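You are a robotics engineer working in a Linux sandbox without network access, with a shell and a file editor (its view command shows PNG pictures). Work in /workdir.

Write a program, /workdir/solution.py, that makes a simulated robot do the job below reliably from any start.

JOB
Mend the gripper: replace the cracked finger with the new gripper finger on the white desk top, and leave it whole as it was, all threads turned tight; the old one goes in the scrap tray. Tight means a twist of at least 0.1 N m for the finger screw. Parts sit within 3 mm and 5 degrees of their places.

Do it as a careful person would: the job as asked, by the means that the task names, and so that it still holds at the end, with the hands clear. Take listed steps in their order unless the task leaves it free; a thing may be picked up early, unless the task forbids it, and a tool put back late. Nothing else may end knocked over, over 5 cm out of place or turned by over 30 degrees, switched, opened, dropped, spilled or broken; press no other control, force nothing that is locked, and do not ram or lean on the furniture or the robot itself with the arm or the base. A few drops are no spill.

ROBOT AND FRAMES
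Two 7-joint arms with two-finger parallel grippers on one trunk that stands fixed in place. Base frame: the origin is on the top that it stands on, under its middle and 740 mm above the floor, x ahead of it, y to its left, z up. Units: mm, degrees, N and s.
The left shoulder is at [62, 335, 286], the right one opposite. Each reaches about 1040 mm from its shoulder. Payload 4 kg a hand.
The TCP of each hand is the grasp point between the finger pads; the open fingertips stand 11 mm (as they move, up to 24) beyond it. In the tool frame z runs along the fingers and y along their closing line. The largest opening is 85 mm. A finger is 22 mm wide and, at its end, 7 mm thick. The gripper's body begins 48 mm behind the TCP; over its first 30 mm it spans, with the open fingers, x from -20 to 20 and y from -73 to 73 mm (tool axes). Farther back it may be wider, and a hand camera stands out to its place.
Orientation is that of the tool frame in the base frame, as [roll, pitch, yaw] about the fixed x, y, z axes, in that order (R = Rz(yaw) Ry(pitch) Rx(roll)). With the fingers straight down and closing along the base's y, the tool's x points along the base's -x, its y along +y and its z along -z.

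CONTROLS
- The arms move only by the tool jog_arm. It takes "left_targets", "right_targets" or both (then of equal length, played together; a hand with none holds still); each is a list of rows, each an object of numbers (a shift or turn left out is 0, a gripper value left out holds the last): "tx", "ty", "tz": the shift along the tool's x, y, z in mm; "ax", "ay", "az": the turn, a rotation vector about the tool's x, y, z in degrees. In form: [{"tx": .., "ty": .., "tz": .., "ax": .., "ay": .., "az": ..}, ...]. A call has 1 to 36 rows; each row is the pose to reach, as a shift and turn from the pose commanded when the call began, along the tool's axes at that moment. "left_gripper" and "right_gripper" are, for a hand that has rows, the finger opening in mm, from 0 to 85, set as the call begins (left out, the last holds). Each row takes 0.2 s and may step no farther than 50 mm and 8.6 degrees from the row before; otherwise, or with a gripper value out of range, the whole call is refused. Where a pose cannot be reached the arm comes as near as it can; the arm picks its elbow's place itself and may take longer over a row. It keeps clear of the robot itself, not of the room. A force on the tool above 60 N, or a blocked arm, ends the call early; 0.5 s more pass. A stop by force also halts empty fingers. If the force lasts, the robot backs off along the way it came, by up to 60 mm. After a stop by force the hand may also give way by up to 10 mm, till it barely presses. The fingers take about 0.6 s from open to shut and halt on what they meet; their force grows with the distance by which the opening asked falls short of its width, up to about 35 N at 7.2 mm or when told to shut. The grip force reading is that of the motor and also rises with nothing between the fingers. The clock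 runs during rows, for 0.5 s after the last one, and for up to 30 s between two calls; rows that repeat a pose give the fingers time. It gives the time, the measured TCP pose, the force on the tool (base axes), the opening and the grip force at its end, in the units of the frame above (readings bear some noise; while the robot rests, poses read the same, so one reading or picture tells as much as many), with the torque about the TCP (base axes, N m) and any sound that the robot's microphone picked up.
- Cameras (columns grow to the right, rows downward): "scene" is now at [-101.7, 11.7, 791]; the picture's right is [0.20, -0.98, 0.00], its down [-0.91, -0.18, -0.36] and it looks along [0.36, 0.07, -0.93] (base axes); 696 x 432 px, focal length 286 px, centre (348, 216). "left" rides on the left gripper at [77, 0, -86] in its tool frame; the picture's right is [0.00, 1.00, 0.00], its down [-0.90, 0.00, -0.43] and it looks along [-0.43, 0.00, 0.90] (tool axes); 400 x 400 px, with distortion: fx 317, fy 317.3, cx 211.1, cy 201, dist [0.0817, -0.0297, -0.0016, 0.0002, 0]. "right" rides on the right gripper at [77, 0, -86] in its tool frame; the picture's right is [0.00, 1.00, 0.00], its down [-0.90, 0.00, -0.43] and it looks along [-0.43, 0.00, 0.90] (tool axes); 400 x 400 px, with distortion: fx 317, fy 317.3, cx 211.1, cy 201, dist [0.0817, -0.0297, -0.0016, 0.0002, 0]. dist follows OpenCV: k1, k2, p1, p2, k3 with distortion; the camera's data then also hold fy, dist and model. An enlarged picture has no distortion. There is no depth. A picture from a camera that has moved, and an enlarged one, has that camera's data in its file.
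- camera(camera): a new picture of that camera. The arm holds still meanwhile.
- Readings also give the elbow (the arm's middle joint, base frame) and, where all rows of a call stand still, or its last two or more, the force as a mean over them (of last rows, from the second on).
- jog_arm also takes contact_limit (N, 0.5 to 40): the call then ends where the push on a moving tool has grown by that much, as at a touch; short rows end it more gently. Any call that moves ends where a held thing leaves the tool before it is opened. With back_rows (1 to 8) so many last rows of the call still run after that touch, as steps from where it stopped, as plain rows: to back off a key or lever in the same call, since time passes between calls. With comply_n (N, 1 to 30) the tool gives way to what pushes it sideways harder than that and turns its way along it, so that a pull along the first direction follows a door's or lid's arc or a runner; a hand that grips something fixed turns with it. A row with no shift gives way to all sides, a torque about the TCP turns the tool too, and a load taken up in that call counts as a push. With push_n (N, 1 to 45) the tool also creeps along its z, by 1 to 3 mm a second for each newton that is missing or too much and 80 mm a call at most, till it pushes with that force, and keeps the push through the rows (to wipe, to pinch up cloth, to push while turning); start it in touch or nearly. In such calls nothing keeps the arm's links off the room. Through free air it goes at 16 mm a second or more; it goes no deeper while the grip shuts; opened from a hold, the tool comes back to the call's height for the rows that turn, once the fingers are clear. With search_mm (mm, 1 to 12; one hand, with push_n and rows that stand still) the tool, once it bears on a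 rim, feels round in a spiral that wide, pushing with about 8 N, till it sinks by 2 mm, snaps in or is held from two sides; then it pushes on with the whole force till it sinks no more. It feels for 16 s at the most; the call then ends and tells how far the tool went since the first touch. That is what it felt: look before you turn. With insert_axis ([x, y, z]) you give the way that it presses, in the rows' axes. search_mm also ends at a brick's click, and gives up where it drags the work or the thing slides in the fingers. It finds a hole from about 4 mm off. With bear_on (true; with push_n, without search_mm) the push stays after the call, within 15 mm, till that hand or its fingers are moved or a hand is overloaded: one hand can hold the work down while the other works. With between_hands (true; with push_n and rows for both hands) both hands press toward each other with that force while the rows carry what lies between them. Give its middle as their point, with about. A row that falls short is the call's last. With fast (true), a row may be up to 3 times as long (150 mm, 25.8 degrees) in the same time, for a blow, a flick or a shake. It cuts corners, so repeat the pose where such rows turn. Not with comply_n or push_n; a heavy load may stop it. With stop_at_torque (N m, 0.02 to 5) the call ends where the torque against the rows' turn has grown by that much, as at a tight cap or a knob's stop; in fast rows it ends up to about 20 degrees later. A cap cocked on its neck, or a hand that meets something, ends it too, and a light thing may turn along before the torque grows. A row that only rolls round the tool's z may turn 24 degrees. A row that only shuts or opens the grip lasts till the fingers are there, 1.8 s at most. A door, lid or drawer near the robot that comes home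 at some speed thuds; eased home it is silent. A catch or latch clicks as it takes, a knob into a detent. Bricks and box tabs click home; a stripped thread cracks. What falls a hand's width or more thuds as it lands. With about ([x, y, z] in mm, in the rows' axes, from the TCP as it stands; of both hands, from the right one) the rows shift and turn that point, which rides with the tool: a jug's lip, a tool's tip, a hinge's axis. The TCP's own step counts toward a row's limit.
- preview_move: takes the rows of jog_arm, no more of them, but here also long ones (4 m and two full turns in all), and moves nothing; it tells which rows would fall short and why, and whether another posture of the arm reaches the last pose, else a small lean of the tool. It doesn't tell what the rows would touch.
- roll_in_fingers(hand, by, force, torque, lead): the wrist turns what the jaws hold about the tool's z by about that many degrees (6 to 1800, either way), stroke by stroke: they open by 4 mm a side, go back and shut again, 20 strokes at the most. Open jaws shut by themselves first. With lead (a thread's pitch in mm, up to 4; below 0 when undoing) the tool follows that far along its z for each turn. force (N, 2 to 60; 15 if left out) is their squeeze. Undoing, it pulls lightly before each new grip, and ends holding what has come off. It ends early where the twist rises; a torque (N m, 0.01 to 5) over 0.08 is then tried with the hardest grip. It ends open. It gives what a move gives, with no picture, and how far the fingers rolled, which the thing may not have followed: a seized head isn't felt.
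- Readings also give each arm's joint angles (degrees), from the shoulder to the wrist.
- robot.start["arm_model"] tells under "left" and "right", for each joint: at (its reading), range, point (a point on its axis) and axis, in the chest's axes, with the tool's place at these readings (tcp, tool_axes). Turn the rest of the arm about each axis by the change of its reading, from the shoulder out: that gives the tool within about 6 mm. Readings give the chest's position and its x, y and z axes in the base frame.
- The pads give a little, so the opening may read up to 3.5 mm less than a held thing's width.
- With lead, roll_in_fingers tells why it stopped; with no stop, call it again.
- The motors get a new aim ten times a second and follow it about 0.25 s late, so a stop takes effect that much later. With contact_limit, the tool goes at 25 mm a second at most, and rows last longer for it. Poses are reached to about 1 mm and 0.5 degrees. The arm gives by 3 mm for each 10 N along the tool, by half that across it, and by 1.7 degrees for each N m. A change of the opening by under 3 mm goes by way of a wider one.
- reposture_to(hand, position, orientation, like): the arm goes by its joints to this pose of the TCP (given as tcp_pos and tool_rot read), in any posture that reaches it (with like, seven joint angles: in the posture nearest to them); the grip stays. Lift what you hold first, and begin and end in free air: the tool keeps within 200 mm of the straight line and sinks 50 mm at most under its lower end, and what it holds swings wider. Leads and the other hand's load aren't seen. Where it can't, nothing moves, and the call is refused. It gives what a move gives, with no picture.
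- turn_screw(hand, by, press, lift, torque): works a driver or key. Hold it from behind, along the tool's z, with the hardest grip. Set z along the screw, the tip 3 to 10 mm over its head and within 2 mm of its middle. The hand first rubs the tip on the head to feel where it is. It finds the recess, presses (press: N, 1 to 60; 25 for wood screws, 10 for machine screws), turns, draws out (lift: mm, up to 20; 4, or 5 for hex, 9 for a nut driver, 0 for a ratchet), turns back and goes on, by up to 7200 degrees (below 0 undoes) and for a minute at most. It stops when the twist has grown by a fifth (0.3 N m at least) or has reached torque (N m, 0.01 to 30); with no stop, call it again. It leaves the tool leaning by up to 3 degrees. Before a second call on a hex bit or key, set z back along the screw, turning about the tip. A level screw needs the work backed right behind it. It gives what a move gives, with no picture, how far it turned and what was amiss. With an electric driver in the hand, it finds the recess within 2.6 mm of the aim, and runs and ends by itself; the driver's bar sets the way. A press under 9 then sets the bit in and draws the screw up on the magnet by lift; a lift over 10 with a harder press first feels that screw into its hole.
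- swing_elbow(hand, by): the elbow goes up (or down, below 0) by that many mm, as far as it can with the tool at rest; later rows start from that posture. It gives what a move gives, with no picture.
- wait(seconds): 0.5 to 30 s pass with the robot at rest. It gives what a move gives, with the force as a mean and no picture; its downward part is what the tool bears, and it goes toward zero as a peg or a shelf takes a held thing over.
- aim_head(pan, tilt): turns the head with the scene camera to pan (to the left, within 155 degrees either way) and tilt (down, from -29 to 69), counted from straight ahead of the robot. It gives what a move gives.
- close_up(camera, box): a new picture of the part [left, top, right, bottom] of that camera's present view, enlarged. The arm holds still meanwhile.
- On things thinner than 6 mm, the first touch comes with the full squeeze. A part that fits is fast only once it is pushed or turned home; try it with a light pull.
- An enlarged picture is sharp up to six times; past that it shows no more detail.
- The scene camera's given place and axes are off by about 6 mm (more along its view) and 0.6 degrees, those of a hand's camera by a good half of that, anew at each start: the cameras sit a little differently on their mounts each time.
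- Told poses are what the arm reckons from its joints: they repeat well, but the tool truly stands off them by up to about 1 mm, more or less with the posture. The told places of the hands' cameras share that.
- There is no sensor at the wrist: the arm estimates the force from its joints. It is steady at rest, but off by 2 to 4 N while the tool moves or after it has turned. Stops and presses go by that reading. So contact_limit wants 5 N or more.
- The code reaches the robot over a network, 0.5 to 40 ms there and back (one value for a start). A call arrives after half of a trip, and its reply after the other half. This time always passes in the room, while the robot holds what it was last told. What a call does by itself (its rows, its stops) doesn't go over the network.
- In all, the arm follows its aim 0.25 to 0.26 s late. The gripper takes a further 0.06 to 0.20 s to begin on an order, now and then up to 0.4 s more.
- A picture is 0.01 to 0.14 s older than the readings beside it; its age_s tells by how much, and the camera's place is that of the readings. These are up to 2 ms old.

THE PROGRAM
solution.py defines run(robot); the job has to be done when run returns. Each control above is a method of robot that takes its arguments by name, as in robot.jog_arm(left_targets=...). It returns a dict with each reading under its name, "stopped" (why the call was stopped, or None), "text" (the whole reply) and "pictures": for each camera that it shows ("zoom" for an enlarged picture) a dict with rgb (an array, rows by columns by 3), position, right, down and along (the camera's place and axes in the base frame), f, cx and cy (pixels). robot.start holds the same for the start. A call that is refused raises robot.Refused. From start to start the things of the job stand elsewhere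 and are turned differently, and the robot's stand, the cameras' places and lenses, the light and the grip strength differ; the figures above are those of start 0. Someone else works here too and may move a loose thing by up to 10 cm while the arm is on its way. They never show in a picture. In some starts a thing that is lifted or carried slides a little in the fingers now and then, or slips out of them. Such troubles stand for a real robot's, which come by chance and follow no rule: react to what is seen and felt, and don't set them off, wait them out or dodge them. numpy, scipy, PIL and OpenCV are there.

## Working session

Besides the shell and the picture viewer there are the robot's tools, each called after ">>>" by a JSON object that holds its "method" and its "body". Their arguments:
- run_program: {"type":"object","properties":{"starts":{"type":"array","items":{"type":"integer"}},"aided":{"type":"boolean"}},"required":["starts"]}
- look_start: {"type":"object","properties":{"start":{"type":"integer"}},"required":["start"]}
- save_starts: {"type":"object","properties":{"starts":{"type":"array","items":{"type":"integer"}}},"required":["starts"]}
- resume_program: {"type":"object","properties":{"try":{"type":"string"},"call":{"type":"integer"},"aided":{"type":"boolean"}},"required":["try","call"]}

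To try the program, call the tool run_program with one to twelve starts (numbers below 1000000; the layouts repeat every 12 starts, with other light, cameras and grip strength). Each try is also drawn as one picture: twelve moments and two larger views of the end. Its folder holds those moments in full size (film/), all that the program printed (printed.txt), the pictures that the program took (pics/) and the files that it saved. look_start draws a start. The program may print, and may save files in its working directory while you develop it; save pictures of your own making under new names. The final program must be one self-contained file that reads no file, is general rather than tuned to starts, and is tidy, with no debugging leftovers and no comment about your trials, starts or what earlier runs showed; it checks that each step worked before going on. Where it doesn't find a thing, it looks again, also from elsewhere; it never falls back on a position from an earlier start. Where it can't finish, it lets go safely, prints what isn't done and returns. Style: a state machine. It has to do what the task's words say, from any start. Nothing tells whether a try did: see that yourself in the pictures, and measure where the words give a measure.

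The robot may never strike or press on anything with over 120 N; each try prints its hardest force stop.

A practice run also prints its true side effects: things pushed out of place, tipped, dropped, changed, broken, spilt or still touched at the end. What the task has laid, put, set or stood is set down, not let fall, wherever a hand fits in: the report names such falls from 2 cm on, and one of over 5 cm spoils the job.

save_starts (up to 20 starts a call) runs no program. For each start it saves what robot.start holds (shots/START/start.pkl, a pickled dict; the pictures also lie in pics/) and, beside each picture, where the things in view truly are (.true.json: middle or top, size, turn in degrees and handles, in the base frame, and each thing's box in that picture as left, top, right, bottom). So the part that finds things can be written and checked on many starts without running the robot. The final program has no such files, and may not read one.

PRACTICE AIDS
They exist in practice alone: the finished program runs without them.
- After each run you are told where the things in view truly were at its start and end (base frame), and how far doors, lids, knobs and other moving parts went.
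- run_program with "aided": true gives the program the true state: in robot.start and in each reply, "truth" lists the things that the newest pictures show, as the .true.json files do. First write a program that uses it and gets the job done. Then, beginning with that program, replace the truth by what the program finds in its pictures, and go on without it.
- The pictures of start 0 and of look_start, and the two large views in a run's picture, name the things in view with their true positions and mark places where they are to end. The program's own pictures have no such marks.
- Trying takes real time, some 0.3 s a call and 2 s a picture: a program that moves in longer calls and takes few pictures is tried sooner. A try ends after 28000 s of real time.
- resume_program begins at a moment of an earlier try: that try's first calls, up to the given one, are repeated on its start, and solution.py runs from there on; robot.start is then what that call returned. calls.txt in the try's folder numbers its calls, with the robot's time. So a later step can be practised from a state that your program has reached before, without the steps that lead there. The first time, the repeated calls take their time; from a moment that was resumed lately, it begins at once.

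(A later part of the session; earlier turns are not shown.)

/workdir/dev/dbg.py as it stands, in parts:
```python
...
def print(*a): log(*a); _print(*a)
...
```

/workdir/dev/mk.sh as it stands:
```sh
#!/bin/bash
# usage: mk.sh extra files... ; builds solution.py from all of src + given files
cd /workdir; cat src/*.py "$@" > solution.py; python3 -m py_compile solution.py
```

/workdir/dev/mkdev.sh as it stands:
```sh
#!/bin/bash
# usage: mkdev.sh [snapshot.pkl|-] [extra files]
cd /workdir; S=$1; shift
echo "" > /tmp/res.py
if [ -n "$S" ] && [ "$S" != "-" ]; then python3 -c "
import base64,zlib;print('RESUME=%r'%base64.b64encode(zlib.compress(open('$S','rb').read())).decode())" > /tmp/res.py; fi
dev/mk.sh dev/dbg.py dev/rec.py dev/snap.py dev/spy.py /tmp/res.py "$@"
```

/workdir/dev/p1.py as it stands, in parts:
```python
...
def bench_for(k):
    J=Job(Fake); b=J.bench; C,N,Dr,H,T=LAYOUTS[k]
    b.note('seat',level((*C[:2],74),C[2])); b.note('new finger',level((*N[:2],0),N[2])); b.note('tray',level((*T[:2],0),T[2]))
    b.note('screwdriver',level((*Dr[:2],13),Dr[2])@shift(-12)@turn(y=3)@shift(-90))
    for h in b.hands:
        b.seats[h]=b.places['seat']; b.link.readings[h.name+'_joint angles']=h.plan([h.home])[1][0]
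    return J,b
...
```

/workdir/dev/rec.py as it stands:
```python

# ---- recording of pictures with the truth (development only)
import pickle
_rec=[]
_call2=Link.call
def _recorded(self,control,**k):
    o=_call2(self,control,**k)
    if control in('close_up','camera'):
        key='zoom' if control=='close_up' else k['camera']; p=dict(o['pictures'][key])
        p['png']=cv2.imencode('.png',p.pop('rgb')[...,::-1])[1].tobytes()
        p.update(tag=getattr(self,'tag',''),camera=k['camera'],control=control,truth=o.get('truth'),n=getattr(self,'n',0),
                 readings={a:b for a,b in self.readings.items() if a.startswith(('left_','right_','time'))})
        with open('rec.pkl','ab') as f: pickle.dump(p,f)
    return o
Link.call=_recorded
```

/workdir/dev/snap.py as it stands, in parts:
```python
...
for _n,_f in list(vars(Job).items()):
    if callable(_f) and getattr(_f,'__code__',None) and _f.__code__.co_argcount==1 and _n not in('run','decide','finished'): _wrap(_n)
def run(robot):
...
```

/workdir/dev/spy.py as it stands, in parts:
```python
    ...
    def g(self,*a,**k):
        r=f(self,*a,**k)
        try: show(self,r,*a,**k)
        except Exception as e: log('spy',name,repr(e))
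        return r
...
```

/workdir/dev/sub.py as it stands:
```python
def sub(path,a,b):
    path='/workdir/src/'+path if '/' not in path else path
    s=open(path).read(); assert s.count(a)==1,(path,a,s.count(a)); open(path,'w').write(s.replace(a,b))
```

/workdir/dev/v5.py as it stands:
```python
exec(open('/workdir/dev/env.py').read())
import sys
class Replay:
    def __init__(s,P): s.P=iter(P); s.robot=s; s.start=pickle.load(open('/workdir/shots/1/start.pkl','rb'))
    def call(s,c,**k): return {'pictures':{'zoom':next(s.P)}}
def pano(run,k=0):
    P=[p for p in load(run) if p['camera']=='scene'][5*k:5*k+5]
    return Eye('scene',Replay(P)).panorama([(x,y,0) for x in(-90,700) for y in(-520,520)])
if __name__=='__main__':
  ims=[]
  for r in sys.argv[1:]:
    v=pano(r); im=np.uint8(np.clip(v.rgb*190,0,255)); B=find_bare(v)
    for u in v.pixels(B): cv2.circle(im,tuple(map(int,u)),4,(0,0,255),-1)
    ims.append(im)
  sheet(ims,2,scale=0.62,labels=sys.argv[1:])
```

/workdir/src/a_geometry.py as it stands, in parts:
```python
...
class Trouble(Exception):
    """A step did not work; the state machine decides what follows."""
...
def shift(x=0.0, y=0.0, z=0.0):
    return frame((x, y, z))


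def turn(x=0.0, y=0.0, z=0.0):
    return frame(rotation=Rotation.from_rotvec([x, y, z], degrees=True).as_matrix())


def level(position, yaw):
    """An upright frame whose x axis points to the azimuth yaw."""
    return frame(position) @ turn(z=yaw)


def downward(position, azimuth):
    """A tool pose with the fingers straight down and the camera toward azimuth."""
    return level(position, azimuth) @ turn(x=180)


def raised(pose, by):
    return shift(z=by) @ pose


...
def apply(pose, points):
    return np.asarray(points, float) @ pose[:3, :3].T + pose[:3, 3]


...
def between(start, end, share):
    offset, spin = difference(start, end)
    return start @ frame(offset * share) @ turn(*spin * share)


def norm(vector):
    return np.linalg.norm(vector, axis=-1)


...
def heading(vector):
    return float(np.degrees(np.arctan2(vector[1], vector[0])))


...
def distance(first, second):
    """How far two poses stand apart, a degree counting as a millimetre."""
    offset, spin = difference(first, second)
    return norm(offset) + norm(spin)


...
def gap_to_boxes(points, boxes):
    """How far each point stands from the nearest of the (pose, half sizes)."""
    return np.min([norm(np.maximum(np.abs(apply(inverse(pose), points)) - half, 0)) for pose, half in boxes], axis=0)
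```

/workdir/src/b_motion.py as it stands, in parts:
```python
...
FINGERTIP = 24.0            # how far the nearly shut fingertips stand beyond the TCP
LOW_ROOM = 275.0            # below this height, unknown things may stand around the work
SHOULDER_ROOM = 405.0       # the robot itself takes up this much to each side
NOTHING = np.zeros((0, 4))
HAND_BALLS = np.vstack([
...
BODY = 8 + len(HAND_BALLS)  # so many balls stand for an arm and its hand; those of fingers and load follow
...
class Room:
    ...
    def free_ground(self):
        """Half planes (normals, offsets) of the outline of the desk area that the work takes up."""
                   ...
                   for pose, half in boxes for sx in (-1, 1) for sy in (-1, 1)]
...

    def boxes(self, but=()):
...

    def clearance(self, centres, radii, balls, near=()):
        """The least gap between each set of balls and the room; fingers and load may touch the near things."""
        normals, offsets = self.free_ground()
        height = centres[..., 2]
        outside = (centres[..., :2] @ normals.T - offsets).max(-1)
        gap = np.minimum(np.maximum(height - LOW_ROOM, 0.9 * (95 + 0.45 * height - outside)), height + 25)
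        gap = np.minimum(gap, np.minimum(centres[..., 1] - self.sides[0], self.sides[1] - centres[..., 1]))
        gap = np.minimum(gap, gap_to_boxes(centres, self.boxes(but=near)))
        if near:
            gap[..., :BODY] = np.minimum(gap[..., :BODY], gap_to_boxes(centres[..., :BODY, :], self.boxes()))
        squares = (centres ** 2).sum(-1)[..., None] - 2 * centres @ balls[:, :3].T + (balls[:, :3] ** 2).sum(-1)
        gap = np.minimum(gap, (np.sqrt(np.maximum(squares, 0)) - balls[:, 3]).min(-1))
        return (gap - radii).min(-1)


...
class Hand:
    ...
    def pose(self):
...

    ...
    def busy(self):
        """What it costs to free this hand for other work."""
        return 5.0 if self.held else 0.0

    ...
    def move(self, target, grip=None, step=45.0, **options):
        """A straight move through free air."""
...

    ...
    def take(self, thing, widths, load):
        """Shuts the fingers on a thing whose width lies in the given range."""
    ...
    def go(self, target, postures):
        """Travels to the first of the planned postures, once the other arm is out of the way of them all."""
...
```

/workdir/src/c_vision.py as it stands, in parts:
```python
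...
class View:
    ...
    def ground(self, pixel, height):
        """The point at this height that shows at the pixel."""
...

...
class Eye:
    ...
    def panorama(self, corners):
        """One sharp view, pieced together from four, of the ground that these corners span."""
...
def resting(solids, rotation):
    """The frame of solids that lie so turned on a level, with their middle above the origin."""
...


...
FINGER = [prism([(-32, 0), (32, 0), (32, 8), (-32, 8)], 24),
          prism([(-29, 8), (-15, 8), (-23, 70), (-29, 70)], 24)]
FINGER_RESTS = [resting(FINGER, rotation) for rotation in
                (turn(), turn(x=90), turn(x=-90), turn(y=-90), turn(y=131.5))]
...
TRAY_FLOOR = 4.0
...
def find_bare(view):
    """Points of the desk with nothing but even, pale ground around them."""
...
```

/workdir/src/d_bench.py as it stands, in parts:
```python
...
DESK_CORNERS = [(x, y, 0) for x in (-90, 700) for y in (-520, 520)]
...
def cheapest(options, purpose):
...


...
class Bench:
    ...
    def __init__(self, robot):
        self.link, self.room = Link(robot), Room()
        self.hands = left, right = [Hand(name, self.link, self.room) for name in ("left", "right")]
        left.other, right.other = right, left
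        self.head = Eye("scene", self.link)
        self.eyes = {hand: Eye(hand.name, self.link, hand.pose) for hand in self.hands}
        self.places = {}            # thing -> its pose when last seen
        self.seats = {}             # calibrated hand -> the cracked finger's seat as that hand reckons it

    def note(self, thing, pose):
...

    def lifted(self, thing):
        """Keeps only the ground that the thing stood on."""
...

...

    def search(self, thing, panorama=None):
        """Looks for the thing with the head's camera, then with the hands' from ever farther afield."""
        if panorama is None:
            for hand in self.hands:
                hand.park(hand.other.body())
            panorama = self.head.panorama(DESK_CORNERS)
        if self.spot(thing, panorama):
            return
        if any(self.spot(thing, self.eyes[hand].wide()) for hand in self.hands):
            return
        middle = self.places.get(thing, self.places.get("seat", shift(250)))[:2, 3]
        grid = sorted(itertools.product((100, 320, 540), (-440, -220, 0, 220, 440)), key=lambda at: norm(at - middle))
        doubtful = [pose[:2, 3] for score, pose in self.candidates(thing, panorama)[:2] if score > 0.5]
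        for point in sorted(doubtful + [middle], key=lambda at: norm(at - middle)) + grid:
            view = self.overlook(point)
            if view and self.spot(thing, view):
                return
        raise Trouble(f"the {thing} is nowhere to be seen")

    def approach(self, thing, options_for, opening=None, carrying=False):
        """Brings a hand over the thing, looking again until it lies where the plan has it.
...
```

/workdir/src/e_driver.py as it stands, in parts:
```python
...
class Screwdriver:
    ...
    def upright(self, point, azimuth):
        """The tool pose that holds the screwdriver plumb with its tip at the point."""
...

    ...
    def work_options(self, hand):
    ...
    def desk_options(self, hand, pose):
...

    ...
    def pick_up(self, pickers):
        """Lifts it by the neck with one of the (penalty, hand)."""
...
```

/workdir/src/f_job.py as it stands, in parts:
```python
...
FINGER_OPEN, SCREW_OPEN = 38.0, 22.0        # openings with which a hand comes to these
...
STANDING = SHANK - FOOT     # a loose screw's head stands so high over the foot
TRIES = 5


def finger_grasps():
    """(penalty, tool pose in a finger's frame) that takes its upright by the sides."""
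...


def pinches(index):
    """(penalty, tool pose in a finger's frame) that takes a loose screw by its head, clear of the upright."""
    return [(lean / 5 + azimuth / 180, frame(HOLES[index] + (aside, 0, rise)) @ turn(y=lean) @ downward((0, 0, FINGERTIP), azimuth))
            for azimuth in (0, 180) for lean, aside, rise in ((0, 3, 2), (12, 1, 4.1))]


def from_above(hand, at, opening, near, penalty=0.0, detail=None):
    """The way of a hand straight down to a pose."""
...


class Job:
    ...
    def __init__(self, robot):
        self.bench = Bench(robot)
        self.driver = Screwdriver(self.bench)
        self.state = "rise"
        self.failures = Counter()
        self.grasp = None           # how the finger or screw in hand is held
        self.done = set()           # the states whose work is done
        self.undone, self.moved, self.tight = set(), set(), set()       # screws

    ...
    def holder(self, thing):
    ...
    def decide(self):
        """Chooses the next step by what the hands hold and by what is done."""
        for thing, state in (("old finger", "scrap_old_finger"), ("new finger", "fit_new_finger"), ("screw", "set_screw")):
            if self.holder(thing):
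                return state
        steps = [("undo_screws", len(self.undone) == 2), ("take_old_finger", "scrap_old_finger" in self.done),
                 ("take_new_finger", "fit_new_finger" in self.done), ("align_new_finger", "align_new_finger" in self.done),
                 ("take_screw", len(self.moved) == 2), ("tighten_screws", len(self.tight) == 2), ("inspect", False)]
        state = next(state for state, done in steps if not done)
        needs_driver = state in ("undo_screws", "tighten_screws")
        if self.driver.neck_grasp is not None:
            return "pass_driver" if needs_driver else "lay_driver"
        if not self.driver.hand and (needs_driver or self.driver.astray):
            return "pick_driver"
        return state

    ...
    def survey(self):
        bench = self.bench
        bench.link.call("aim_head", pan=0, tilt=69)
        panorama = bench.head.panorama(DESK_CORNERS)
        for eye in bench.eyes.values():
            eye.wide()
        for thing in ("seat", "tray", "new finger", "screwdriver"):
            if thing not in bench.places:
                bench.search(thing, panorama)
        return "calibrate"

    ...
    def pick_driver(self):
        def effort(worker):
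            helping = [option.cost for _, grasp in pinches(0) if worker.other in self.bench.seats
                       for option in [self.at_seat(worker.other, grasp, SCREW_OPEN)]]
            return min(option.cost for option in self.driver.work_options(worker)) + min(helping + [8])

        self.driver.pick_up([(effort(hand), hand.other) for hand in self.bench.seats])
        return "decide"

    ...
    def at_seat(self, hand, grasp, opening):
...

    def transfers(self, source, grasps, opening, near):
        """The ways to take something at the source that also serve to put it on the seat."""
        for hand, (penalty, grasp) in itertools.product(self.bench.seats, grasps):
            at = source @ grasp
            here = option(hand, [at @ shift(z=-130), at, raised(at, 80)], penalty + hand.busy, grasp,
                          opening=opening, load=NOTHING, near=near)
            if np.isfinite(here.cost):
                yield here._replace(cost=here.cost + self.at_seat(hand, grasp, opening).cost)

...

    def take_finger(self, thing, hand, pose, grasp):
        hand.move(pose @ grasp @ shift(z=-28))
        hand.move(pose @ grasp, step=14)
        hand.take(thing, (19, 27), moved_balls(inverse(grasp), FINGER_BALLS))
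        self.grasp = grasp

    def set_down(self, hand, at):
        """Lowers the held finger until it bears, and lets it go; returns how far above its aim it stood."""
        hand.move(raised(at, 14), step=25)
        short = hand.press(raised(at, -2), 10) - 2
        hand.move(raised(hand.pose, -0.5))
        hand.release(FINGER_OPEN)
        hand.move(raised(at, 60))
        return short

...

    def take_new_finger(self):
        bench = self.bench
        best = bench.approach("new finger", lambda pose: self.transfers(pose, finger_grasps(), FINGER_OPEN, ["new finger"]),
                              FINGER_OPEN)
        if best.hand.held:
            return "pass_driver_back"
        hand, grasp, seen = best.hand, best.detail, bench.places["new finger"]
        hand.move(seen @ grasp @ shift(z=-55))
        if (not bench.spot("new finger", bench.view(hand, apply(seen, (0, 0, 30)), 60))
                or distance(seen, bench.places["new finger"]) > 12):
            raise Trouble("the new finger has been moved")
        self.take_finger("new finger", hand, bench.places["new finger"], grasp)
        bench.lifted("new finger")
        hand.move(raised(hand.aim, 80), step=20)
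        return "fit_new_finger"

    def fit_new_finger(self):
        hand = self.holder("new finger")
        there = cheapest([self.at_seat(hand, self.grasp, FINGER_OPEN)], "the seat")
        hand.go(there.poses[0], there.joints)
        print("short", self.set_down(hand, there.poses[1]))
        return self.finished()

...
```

View /workdir/pics/m.png

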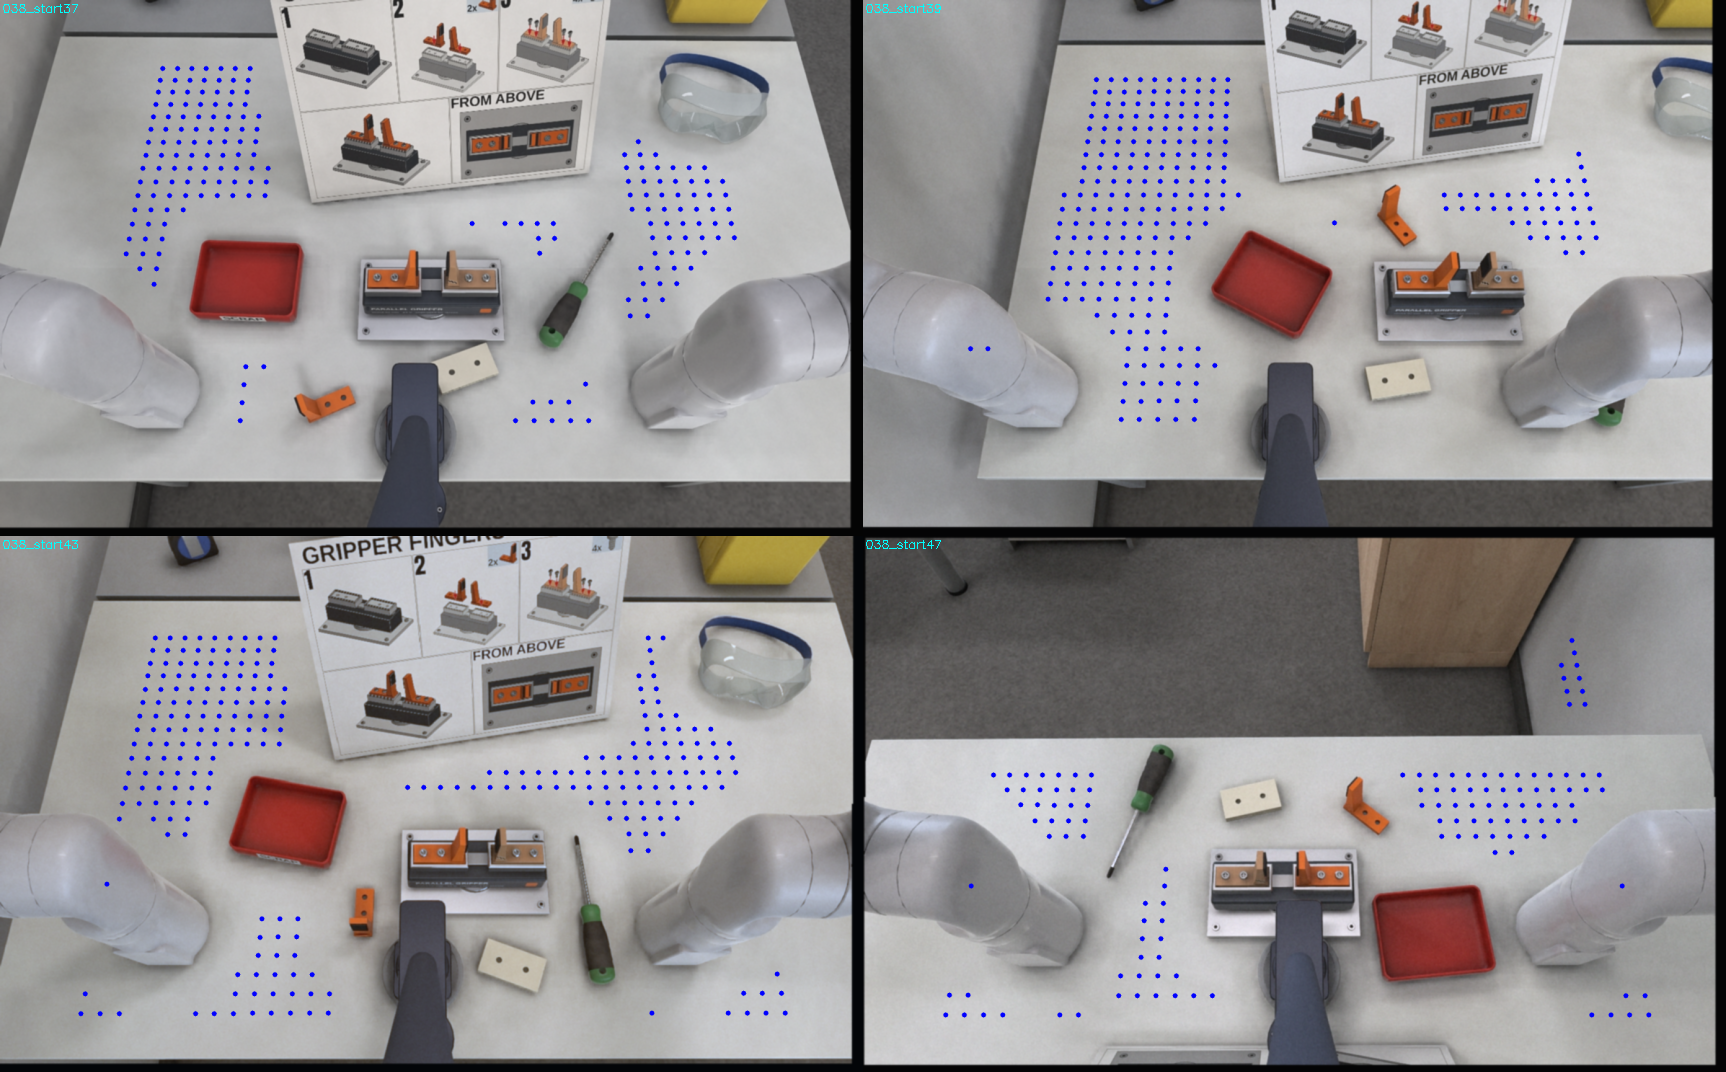

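```bash
cd /workdir; python3 - <<'E'
exec(open('/workdir/dev/sub.py').read())
sub('b_motion.py','''        gap = np.minimum(np.maximum(height - LOW_ROOM, 0.9 * (95 + 0.45 * height - outside)), height + 25)
''','''        gap = np.maximum(height - LOW_ROOM, 0.9 * (95 + 0.45 * height - outside))
        gap[..., :BODY] = np.minimum(gap, height)[..., :BODY]
''')
sub('d_bench.py','''        self.seats = {} ''','''        self.bare = []              # points where the desk is free
        self.seats = {} ''')
sub('d_bench.py','''    def search(self, thing, panorama=None):''','''    def panorama(self):
        view = self.head.panorama(DESK_CORNERS)
        self.bare = find_bare(view)
        return view

    def free_spots(self, point):
        """Some free points of the desk, near the work and near this point."""
        normals, offsets = self.room.free_ground()
        spots = []
        for spot in sorted(self.bare, key=lambda spot: norm(spot - point) + 3 * max((normals @ spot[:2] - offsets).max(), 0)):
            if len(spots) < 8 and gap_to_boxes(spot, self.room.boxes()) > 42 and all(norm(spot - other) > 45 for other in spots):
                spots.append(spot)
        return spots

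    def search(self, thing, panorama=None):''')
sub('d_bench.py','''            panorama = self.head.panorama(DESK_CORNERS)
        if self.spot''','''            panorama = self.panorama()
        if self.spot''')
sub('f_job.py','bench.head.panorama(DESK_CORNERS)','bench.panorama()')
sub('f_job.py','''TRIES = 5
''','''TIPPED = resting(FINGER, turn(x=42) @ FINGER_RESTS[-1])     # from here a finger sinks on its side
TRIES = 5
''')
sub('f_job.py','''def pinches(index):''','''def lying_grasps():
    """The same for a fallen finger: by its corner from within and without, and by the faces of its upright."""
    for azimuth in (0, 180):
        yield 1, shift(-19, 0, 11) @ turn(y=45) @ downward((0, 0, FINGERTIP), azimuth)
        for lean in (-160, -132, -104):
            yield 1, shift(-24, 0, 8) @ turn(y=lean) @ downward((0, 0, 14), azimuth)
        yield 2, shift(18, 0, 4) @ turn(y=90) @ downward((0, 0, 14), azimuth)
        for roll in (-90, -55, -35, 35, 55, 90):
            yield 2, shift(-24.5, 0, 44) @ turn(x=roll) @ downward((0, 0, FINGERTIP - 2), azimuth + 90)


def fits(pose, grasp):
    """Whether the grasp comes from above and keeps the fingertips off the ground."""
    at = pose @ grasp
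    return at[2, 2] < -0.45 and apply(at, [(-11, 0, FINGERTIP), (11, 0, FINGERTIP)])[:, 2].min() > 0.5


def least(options):
    return min((each.cost for each in options), default=np.inf)


def pinches(index):''')
sub('f_job.py','''        self.done = set() ''','''        self.stopover = None        # where it is to be put down on its way, if anywhere
        self.done = set() ''')
sub('f_job.py','''            if self.holder(thing):
                return state
''','''            if self.holder(thing):
                return state if self.stopover is None else "stop_over"
''')
s=open('src/f_job.py').read()
a=s.index('    def transfers(self'); b=s.index('    def take_finger(')
s=s[:a]+'''    def picks(self, pose, grasps, opening, near):
        """The ways to take up a thing that has this pose."""
        for hand, (penalty, grasp) in itertools.product(self.bench.hands, grasps):
            at = pose @ grasp
            if fits(pose, grasp):
                pick = option(hand, [at @ shift(z=-130), at, raised(at, 80)], penalty + hand.busy, grasp,
                              opening=opening, load=NOTHING, near=near)
                if np.isfinite(pick.cost):
                    yield pick

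    def transfers(self, pose, grasps, opening, near):
        """Those of the ways to take it up that also serve to put it on the seat."""
        for pick in self.picks(pose, grasps, opening, near):
            if pick.hand in self.bench.seats:
                yield pick._replace(cost=pick.cost + self.at_seat(pick.hand, pick.detail, opening).cost)

    def tray_places(self, tray):
        """(cost of fetching its screws, pose) of the ways for the old finger to stand in the tray."""
        places = [level((*tray[:2, 3], TRAY_FLOOR), yaw) for yaw in range(0, 360, 30)]
        return [(least(self.transfers(place, pinches(1), SCREW_OPEN, ["tray", "old finger"])), place) for place in places]

    def stopovers(self, thing, pose, onward):
        """The ways to put a finger elsewhere on the desk, so that onward has a way from there, or soon will."""
        grasps = [*finger_grasps(), *lying_grasps()]
        righting = [(penalty, grasp) for penalty, grasp in grasps if fits(np.eye(4), grasp)]
        picks = list(self.picks(pose, grasps, FINGER_OPEN, [thing, "tray"]))
        lying = max(FINGER_RESTS, key=lambda rest: rest[2, :3] @ pose[2, :3])
        prospects = [(FINGER_RESTS[0], lambda place: least(onward(place))), (TIPPED, lambda place: 40),
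                     (lying, lambda place: 20 + least(self.picks(place, righting, FINGER_OPEN, [thing])))]
        for spot, yaw, (rest, prospect) in itertools.product(self.bench.free_spots(pose[:3, 3]), range(0, 360, 45), prospects):
            place = level(spot, yaw) @ rest
            ways = [pick._replace(cost=pick.cost + from_above(pick.hand, place @ pick.detail, FINGER_OPEN, [thing]).cost)
                    for pick in picks if fits(place, pick.detail)]
            if np.isfinite(least(ways)):
                best = cheapest(ways, "the desk")
                yield best._replace(cost=best.cost + prospect(place) + distance(pose, place) / 150, detail=(best.detail, place))

'''+s[b:]
a=s.index('    def take_new_finger('); b=s.index('    def fit_new_finger(')
s=s[:a]+'''    def take_loose_finger(self, thing, onward):
        """Lifts a finger off the desk: for its goal if onward has a way there, else for a stopover."""
        bench = self.bench

        def options(pose):
            direct = [each._replace(detail=(each.detail, None)) for each in onward(pose) if pose[2, 2] > 0.99]
            return direct if np.isfinite(least(direct)) else self.stopovers(thing, pose, onward)

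        best = bench.approach(thing, options, FINGER_OPEN)
        if best.hand.held:
            return "pass_driver_back"
        hand, (grasp, self.stopover), seen = best.hand, best.detail, bench.places[thing]
        hand.move(seen @ grasp @ shift(z=-70))
        if not bench.spot(thing, bench.view(hand, apply(seen, (0, 0, 30)), 60)) or distance(seen, bench.places[thing]) > 12:
            raise Trouble(f"the {thing} has been moved")
        self.take_finger(thing, hand, bench.places[thing], grasp)
        bench.lifted(thing)
        hand.move(raised(hand.aim, 80), step=20)
        return "decide"

    def stop_over(self):
        hand = self.holder("new finger") or self.holder("old finger")
        thing, at = hand.held, self.stopover @ self.grasp
        there = cheapest([from_above(hand, at, FINGER_OPEN, [thing])], "the desk")
        hand.go(there.poses[0], there.joints)
        self.set_down(hand, at)
        self.bench.note(thing, self.stopover)
        self.stopover = None
        return "decide"

    def new_finger_ways(self, pose):
        return self.transfers(pose, finger_grasps(), FINGER_OPEN, ["new finger"])

    def take_new_finger(self):
        return self.take_loose_finger("new finger", self.new_finger_ways)

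'''+s[b:]
open('src/f_job.py','w').write(s)
sub('f_job.py','''        hand.take(thing, (19, 27), moved''','''        hand.take(thing, (19, 27) if abs(grasp[1, 1]) > 0.5 else (6, 16), moved''')
sub('f_job.py','''        hand.move(raised(at, 60))
        return short''','''        hand.move(at @ shift(z=-60))
        return short''')
sub('f_job.py','''        def effort(worker):
            helping = [option.cost for _, grasp in pinches(0) if worker.other in self.bench.seats
                       for option in [self.at_seat(worker.other, grasp, SCREW_OPEN)]]
            return min(option.cost for option in self.driver.work_options(worker)) + min(helping + [8])

        self.driver.pick_up([(effort(hand), hand.other) for hand in self.bench.seats])
''','''        places = self.bench.places
        chores = [list(self.new_finger_ways(places["new finger"])),
                  [way for _, place in self.tray_places(places["tray"])
                   for way in self.transfers(place, pinches(1), SCREW_OPEN, ["tray"])]]

        def effort(worker):
            """Of the work at the screws, and of having to free this hand in between."""
            needed = any(least(way for way in ways if way.hand is not worker) > least(ways) + BUSY for ways in chores)
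            return least(self.driver.work_options(worker)) + (BUSY if needed and not self.moved else 0)

        self.driver.pick_up([(effort(hand), hand.other) for hand in self.bench.seats])
''')
sub('b_motion.py','return 5.0 if self.held else 0.0','return BUSY if self.held else 0.0')
sub('b_motion.py','NOTHING = np.zeros','BUSY = 8.0                  # the cost of freeing a hand, in the measure of the postures\' costs\nNOTHING = np.zeros')
E
cat > dev/p3.py <<'E'
exec(open('/workdir/dev/p2.py').read().split("if __name__=='__main__':\n  for k in (3")[0])
exec(open('/workdir/dev/v5.py').read().split("import sys")[1].split("if __name__")[0])
def L(g): return 'az%d lean %d'%(0 if g[1,1]<0 else 180,round(np.degrees(np.arctan2(-g[0,2],-g[2,2]))))
if __name__=='__main__':
  for k in range(12):
    J,b=bench_for(k); t=time.time()
    if k in(2,3): del b.seats[b.hands[1]]
    d=J.driver; W={}
    d.pick_up=lambda P: W.update({h.other:c+least(d.desk_options(h,b.places['screwdriver'])) for c,h in P})
    J.pick_driver()
    w=min(W,key=W.get); w.held='screwdriver'; b.lifted('screwdriver')
    places=J.tray_places(b.places['tray']); options=[]
    for hand,(penalty,grasp) in itertools.product(b.seats,finger_grasps()):
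        here=J.at_seat(hand,grasp,FINGER_OPEN); there,pl=min(((from_above(hand,place@grasp,FINGER_OPEN,['tray'],cost).cost,place) for cost,place in places),key=lambda x:x[0])
        options.append(here._replace(cost=here.cost+there+penalty+hand.busy,detail=(grasp,pl)))
    o=min(options,key=lambda o:o.cost)
    n=min(J.new_finger_ways(b.places['new finger']),key=lambda o:o.cost,default=None)
    b.note('old finger',o.detail[1])
    S=[min(J.transfers(o.detail[1],pinches(i),SCREW_OPEN,['old finger','tray']),key=lambda o:o.cost) for i in (0,1)]
    f=lambda o,g=None:'%s %.1f %s'%(o.hand.name[0],o.cost,L(o.detail if g is None else g)) if o else None
    print(k,'worker',w.name[0],{h.name[0]:round(float(c),1) for h,c in W.items()},'| old',f(o,o.detail[0]),'yaw %d'%heading(o.detail[1][:3,0]),'| new',f(n),'| screws',f(S[0]),f(S[1]),round(time.time()-t,1))
    if k==7:
        b.bare=find_bare(pano('038_start43')); t=time.time()
        o=min(J.stopovers('new finger',b.places['new finger'],J.new_finger_ways),key=lambda o:o.cost); print('   stop',f(o,o.detail[0]),o.detail[1][:3,3],heading(o.detail[1][:3,0]),time.time()-t)
E
python3 dev/p3.py
```

```text
0 worker r {'l': 8.6, 'r': 2.3} | old l 5.6 az180 lean 0 yaw 180 | new l 1.4 az180 lean 0 | screws l 6.0 az0 lean 0 l 8.0 az0 lean 0 2.2
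1 worker l {'l': 3.0, 'r': 8.8} | old r 3.9 az0 lean 0 yaw 89 | new r 0.6 az180 lean 0 | screws r 4.9 az0 lean 0 r 7.1 az0 lean 0 2.1
2 worker l {'l': 12.0} | old l 18.8 az0 lean 0 yaw 29 | new l 10.2 az0 lean 0 | screws l 12.8 az0 lean 0 l 14.5 az0 lean 0 2.2
3 worker l {'l': 13.7} | old l 19.0 az0 lean 0 yaw 29 | new l 8.1 az0 lean 0 | screws l 12.9 az0 lean 0 l 14.6 az0 lean 0 2.2
4 worker r {'l': 9.9, 'r': 0.9} | old l 4.3 az0 lean 15 yaw -59 | new l inf az180 lean 45 | screws l 5.1 az0 lean 0 l 7.2 az0 lean 12 2.2
5 worker r {'l': 4.3, 'r': 3.5} | old l 4.9 az0 lean 15 yaw -30 | new l 6.7 az0 lean 45 | screws l 6.3 az0 lean 12 l 7.6 az0 lean 12 2.4
6 worker r {'l': 11.7, 'r': 2.4} | old l 3.4 az0 lean 0 yaw -149 | new l 1.1 az0 lean 0 | screws l 4.5 az0 lean 0 l 6.9 az0 lean 0 2.9
7 worker r {'l': 19.1, 'r': 3.6} | old l 5.9 az0 lean 15 yaw -30 | new l inf az0 lean 45 | screws l 6.6 az0 lean 12 l 8.0 az0 lean 12 2.1
   stop l 8.3 az0 lean 45 [268.49  36.49   0.  ] 45.00000000000001 7.643675088882446
8 worker l {'l': 2.1, 'r': 9.7} | old r 2.8 az0 lean 0 yaw 119 | new r 0.1 az0 lean 0 | screws r 4.1 az0 lean 0 r 6.5 az0 lean 0 3.3
9 worker l {'l': 2.4, 'r': 9.5} | old r 3.9 az180 lean 0 yaw 150 | new r 0.9 az180 lean -15 | screws r 4.9 az0 lean 0 r 7.1 az0 lean 0 2.4
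10 worker r {'l': 8.9, 'r': 2.3} | old l 5.6 az180 lean 0 yaw -149 | new l 1.5 az180 lean 0 | screws l 6.0 az0 lean 0 l 8.0 az0 lean 0 2.1
11 worker r {'l': 8.6, 'r': 2.1} | old l 5.6 az180 lean 0 yaw 180 | new l 1.4 az180 lean 0 | screws l 6.0 az0 lean 0 l 8.0 az0 lean 0 2.1
```

```bash
cd /workdir; sed -i "s/_n not in('run','decide','finished')/_n not in('run','decide','finished') and not _n.startswith('_')/" dev/snap.py; dev/mkdev.sh - && echo ok
```

```text
ok
```

>>> {"method": "run_program", "body": {"starts": [37,39,43,47], "aided": true}}

```text
start 37: the program ran to its end; ended at 469 s after 216 calls; force stops 0; side effects: gr driver is still touched; picture: runs/039_start37/film.png
truly, at the start (base frame, mm): gripper finger middle [44.0, 112.0, 35.0], turned -66.0 degrees; gripper finger middle [190.0, 29.0, 109.0], turned 90.0 degrees; cracked finger middle [190.0, -69.0, 109.0], turned -90.0 degrees; scrap tray top [213.0, 232.0, 4.0], turned -92.0 degrees; leaflet middle [464.0, -40.0, 133.0], turned -83.0 degrees; cross screwdriver middle [209.0, -229.0, 15.0], turned -33.0 degrees; tape measure middle [760.0, 440.0, 33.0], turned 115.0 degrees; safety goggles middle [530.0, -460.0, 37.0], turned -105.0 degrees
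truly, at the end (base frame, mm): gripper finger middle [44.0, 112.0, 35.0], turned -66.0 degrees; gripper finger middle [190.0, 29.0, 109.0], turned 90.0 degrees; finger screw middle [190.0, -67.0, 82.0], turned 30.0 degrees; finger screw middle [190.0, -89.0, 82.0], turned 48.0 degrees; cracked finger middle [190.0, -69.0, 109.0], turned -90.0 degrees; scrap tray top [213.0, 232.0, 4.0], turned -92.0 degrees; cross screwdriver middle [190.0, -71.0, 219.0], turned -54.0 degrees; screw holder middle [91.0, -64.0, 7.0], turned -70.0 degrees; leaflet middle [464.0, -40.0, 133.0], turned -83.0 degrees; scrap tray middle [213.0, 232.0, 14.0], turned -92.0 degrees; safety goggles middle [530.0, -460.0, 37.0], turned -105.0 degrees
== rise call 0 t 0 cpu 0
== survey call 5 t 20 cpu 0
== calibrate call 13 t 21 cpu 1
CAL right [189.  -69.1  74. ] yaw -90.0 tilt 0 [-0.67 -2.34  5.51 -0.06 -0.22 -0.05]
CAL left [190.3 -68.2  74. ] yaw -90.2 tilt 0 [ 0.68  4.31  3.91  0.24 -0.13 -0.12]
== pick_driver call 39 t 80 cpu 4
== pass_driver call 49 t 100 cpu 5
== undo_screws call 60 t 122 cpu 6
TIP [ -0.93  -1.97 155.48] azimuth -90.20690558636116
AIM 0 [ 0.42 -0.26  0.  ]
AIM 1 [-0.15 -0.03  0.  ]
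== take_old_finger call 216 t 469 cpu 7
take_old_finger: no place to park the left arm
Traceback (most recent call last):
  File "solution.py", line 1745, in run
    try: job.run()
         ~~~~~~~^^
  File "solution.py", line 1347, in run
    self.state = getattr(self, self.state)()
                 ~~~~~~~~~~~~~~~~~~~~~~~~~^^
  File "solution.py", line 1735, in g
    return f(self)
  File "solution.py", line 1516, in take_old_finger
    hand.go(best.poses[0], best.joints)
    ~~~~~~~^^^^^^^^^^^^^^^^^^^^^^^^^^^^
  File "solution.py", line 490, in go
    self.other.park(self.body(np.vstack([postures, np.linspace(self.joints, postures[0], 4)[1:]])))
    ~~~~~~~~~~~~~~~^^^^^^^^^^^^^^^^^^^^^^^^^^^^^^^^^^^^^^^^^^^^^^^^^^^^^^^^^^^^^^^^^^^^^^^^^^^^^^^^
  File "solution.py", line 483, in park
    raise Trouble(f"no place to park the {self.name} arm")
<run_path>.Trouble: no place to park the left arm

end call 216 t 469.2

start 39: the program ran to its end; ended at 456 s after 211 calls; force stops 0; side effects: none; picture: runs/039_start39/film.png
truly, at the start (base frame, mm): gripper finger middle [309.0, -158.0, 35.0], turned -145.0 degrees; gripper finger middle [190.0, -171.0, 109.0], turned 90.0 degrees; cracked finger middle [190.0, -269.0, 109.0], turned -90.0 degrees; scrap tray top [211.0, 25.0, 4.0], turned 62.0 degrees; safety goggles middle [530.0, -660.0, 37.0], turned -105.0 degrees; leaflet middle [512.0, -175.0, 133.0], turned -81.0 degrees
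truly, at the end (base frame, mm): gripper finger middle [309.0, -158.0, 35.0], turned -145.0 degrees; gripper finger middle [190.0, -171.0, 109.0], turned 90.0 degrees; finger screw middle [190.0, -267.0, 82.0], turned 68.0 degrees; finger screw middle [190.0, -289.0, 82.0], turned -114.0 degrees; cracked finger middle [190.0, -269.0, 109.0], turned -90.0 degrees; scrap tray top [211.0, 25.0, 4.0], turned 62.0 degrees; cross screwdriver middle [109.0, -443.0, 15.0], turned -24.0 degrees; screw holder middle [76.0, -143.0, 7.0], turned -81.0 degrees; safety goggles middle [530.0, -660.0, 37.0], turned -105.0 degrees
== rise call 0 t 0 cpu 0
== survey call 4 t 17 cpu 0
== calibrate call 14 t 19 cpu 1
CAL right None [0. 0. 0. 0. 0. 0.]
CAL left [ 190.1 -268.6   74. ] yaw -90.2 tilt 0 [-4.32  1.09 -4.88 -0.16  0.1   0.24]
== pick_driver call 27 t 43 cpu 2
== pass_driver call 37 t 62 cpu 3
== undo_screws call 48 t 87 cpu 4
TIP [  0.27   3.92 156.15] azimuth 9.848198714713206
AIM 0 [0.78 0.27 0.  ]
AIM 1 [0.45 0.06 0.  ]
== take_old_finger call 194 t 414 cpu 5
== pass_driver_back call 194 t 414 cpu 6
== lay_driver call 204 t 439 cpu 6
== lay_driver call 211 t 456 cpu 6
Traceback (most recent call last):
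  File "solution.py", line 1745, in run
    try: job.run()
         ~~~~~~~^^
  File "solution.py", line 1347, in run
    self.state = getattr(self, self.state)()
                 ~~~~~~~~~~~~~~~~~~~~~~~~~^^
  File "solution.py", line 1735, in g
    return f(self)
  File "solution.py", line 1430, in lay_driver
    self.driver.lay_down()
    ~~~~~~~~~~~~~~~~~~~~^^
  File "solution.py", line 1137, in lay_down
    best = cheapest([option(hand, [raised(at, 90), at], load=NOTHING, near=["screwdriver"])], "the screwdriver's place")
                     ~~~~~~^^^^^^^^^^^^^^^^^^^^^^^^^^^^^^^^^^^^^^^^^^^^^^^^^^^^^^^^^^^^^^^^
  File "solution.py", line 819, in option
    cost, joints = hand.plan(poses, **circumstances)
                   ^^^^^^^^^
AttributeError: 'NoneType' object has no attribute 'plan'

end call 211 t 456.4

start 43: the program ran to its end; ended at 228 s after 105 calls; force stops 0; side effects: gr driver is still touched; picture: runs/039_start43/film.png
truly, at the start (base frame, mm): gripper finger middle [83.0, 78.0, 35.0], turned -1.0 degrees; gripper finger middle [140.0, -21.0, 109.0], turned 90.0 degrees; cracked finger middle [140.0, -119.0, 109.0], turned -90.0 degrees; scrap tray top [208.0, 186.0, 4.0], turned -101.0 degrees; leaflet middle [442.0, -60.0, 133.0], turned -80.0 degrees; scrap tray middle [208.0, 186.0, 14.0], turned -101.0 degrees; safety goggles middle [480.0, -510.0, 37.0], turned -105.0 degrees; tape measure middle [710.0, 390.0, 33.0], turned 115.0 degrees; cross screwdriver middle [91.0, -221.0, 15.0], turned 4.0 degrees
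truly, at the end (base frame, mm): gripper finger middle [83.0, 78.0, 35.0], turned -1.0 degrees; gripper finger middle [140.0, -21.0, 109.0], turned 90.0 degrees; finger screw middle [140.0, -23.0, 77.0], turned -90.0 degrees; finger screw middle [140.0, -1.0, 77.0], turned -90.0 degrees; finger screw middle [140.0, -117.0, 77.0], turned -90.0 degrees; finger screw middle [140.0, -139.0, 79.0], turned -117.0 degrees; cracked finger middle [140.0, -119.0, 109.0], turned -90.0 degrees; scrap tray top [208.0, 186.0, 4.0], turned -101.0 degrees; cross screwdriver middle [143.0, -137.0, 184.0], turned -101.0 degrees; screw holder middle [12.0, -115.0, 7.0], turned -110.0 degrees; leaflet middle [442.0, -60.0, 133.0], turned -80.0 degrees; scrap tray middle [208.0, 186.0, 14.0], turned -101.0 degrees
== rise call 0 t 0 cpu 0
== survey call 4 t 19 cpu 0
== calibrate call 12 t 20 cpu 1
CAL right [ 139.8 -119.4   74. ] yaw -89.9 tilt 0 [ 2.24 -1.63 -7.69  0.16 -0.2  -0.13]
CAL left [ 140.6 -119.2   74. ] yaw -89.9 tilt 0 [-0.42 -4.97 -3.9   0.02  0.17  0.15]
== pick_driver call 37 t 78 cpu 4
== pass_driver call 47 t 100 cpu 5
== undo_screws call 57 t 129 cpu 6
TIP [  0.65   1.28 156.29] azimuth 10.115988644661371
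AIM 0 [-0.21 -0.04  0.  ]
undo_screws: the screw does not come up
Traceback (most recent call last):
  File "solution.py", line 1745, in run
    try: job.run()
         ~~~~~~~^^
  File "solution.py", line 1347, in run
    self.state = getattr(self, self.state)()
                 ~~~~~~~~~~~~~~~~~~~~~~~~~^^
  File "solution.py", line 1735, in g
    return f(self)
  File "solution.py", line 1436, in undo_screws
    self.driver.undo(index)
    ~~~~~~~~~~~~~~~~^^^^^^^
  File "solution.py", line 1266, in undo
    raise Trouble("the screw does not come up")
<run_path>.Trouble: the screw does not come up

end call 105 t 228.5

start 47: the program ran to its end; ended at 478 s after 213 calls; force stops 0; side effects: gr driver is still touched; picture: runs/039_start47/film.png
truly, at the start (base frame, mm): gripper finger middle [222.0, -95.0, 35.0], turned -131.0 degrees; gripper finger middle [110.0, -29.0, 109.0], turned -90.0 degrees; cracked finger middle [110.0, 69.0, 109.0], turned 90.0 degrees; scrap tray top [53.0, -170.0, 4.0], turned 95.0 degrees; screw holder middle [244.0, 67.0, 7.0], turned 103.0 degrees; cross screwdriver middle [226.0, 225.0, 15.0], turned 161.0 degrees
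truly, at the end (base frame, mm): gripper finger middle [222.0, -95.0, 35.0], turned -131.0 degrees; gripper finger middle [110.0, -29.0, 109.0], turned -90.0 degrees; finger screw middle [110.0, -49.0, 77.0], turned 90.0 degrees; finger screw middle [110.0, 67.0, 82.0], turned -37.0 degrees; finger screw middle [110.0, 89.0, 82.0], turned -123.0 degrees; cracked finger middle [110.0, 69.0, 109.0], turned 90.0 degrees; scrap tray top [53.0, -170.0, 4.0], turned 95.0 degrees; cross screwdriver middle [113.0, 64.0, 220.0], turned -35.0 degrees; screw holder middle [244.0, 67.0, 7.0], turned 103.0 degrees; leaflet middle [-179.0, 32.0, 133.0], turned 90.0 degrees; scrap tray middle [53.0, -170.0, 14.0], turned 95.0 degrees
== rise call 0 t 0 cpu 0
== survey call 5 t 20 cpu 0
== calibrate call 13 t 21 cpu 1
CAL left [110.5  69.   74. ] yaw 90.0 tilt 0 [ 1.23 -3.37  0.2  -0.25  0.13 -0.  ]
CAL right [109.3  69.4  74. ] yaw 89.9 tilt 0 [ 1.38  1.27  0.2  -0.24 -0.04 -0.07]
== pick_driver call 38 t 85 cpu 4
== pass_driver call 48 t 110 cpu 5
== undo_screws call 57 t 129 cpu 6
TIP [  0.85   0.31 155.9 ] azimuth 89.89668027392571
AIM 0 [0.08 0.12 0.  ]
AIM 1 [ 0.11 -0.01  0.  ]
== take_old_finger call 213 t 478 cpu 7
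take_old_finger: no place to park the right arm
Traceback (most recent call last):
  File "solution.py", line 1745, in run
    try: job.run()
         ~~~~~~~^^
  File "solution.py", line 1347, in run
    self.state = getattr(self, self.state)()
                 ~~~~~~~~~~~~~~~~~~~~~~~~~^^
  File "solution.py", line 1735, in g
    return f(self)
  File "solution.py", line 1516, in take_old_finger
    hand.go(best.poses[0], best.joints)
    ~~~~~~~^^^^^^^^^^^^^^^^^^^^^^^^^^^^
  File "solution.py", line 490, in go
    self.other.park(self.body(np.vstack([postures, np.linspace(self.joints, postures[0], 4)[1:]])))
    ~~~~~~~~~~~~~~~^^^^^^^^^^^^^^^^^^^^^^^^^^^^^^^^^^^^^^^^^^^^^^^^^^^^^^^^^^^^^^^^^^^^^^^^^^^^^^^^
  File "solution.py", line 483, in park
    raise Trouble(f"no place to park the {self.name} arm")
<run_path>.Trouble: no place to park the right arm

end call 213 t 478.4
```

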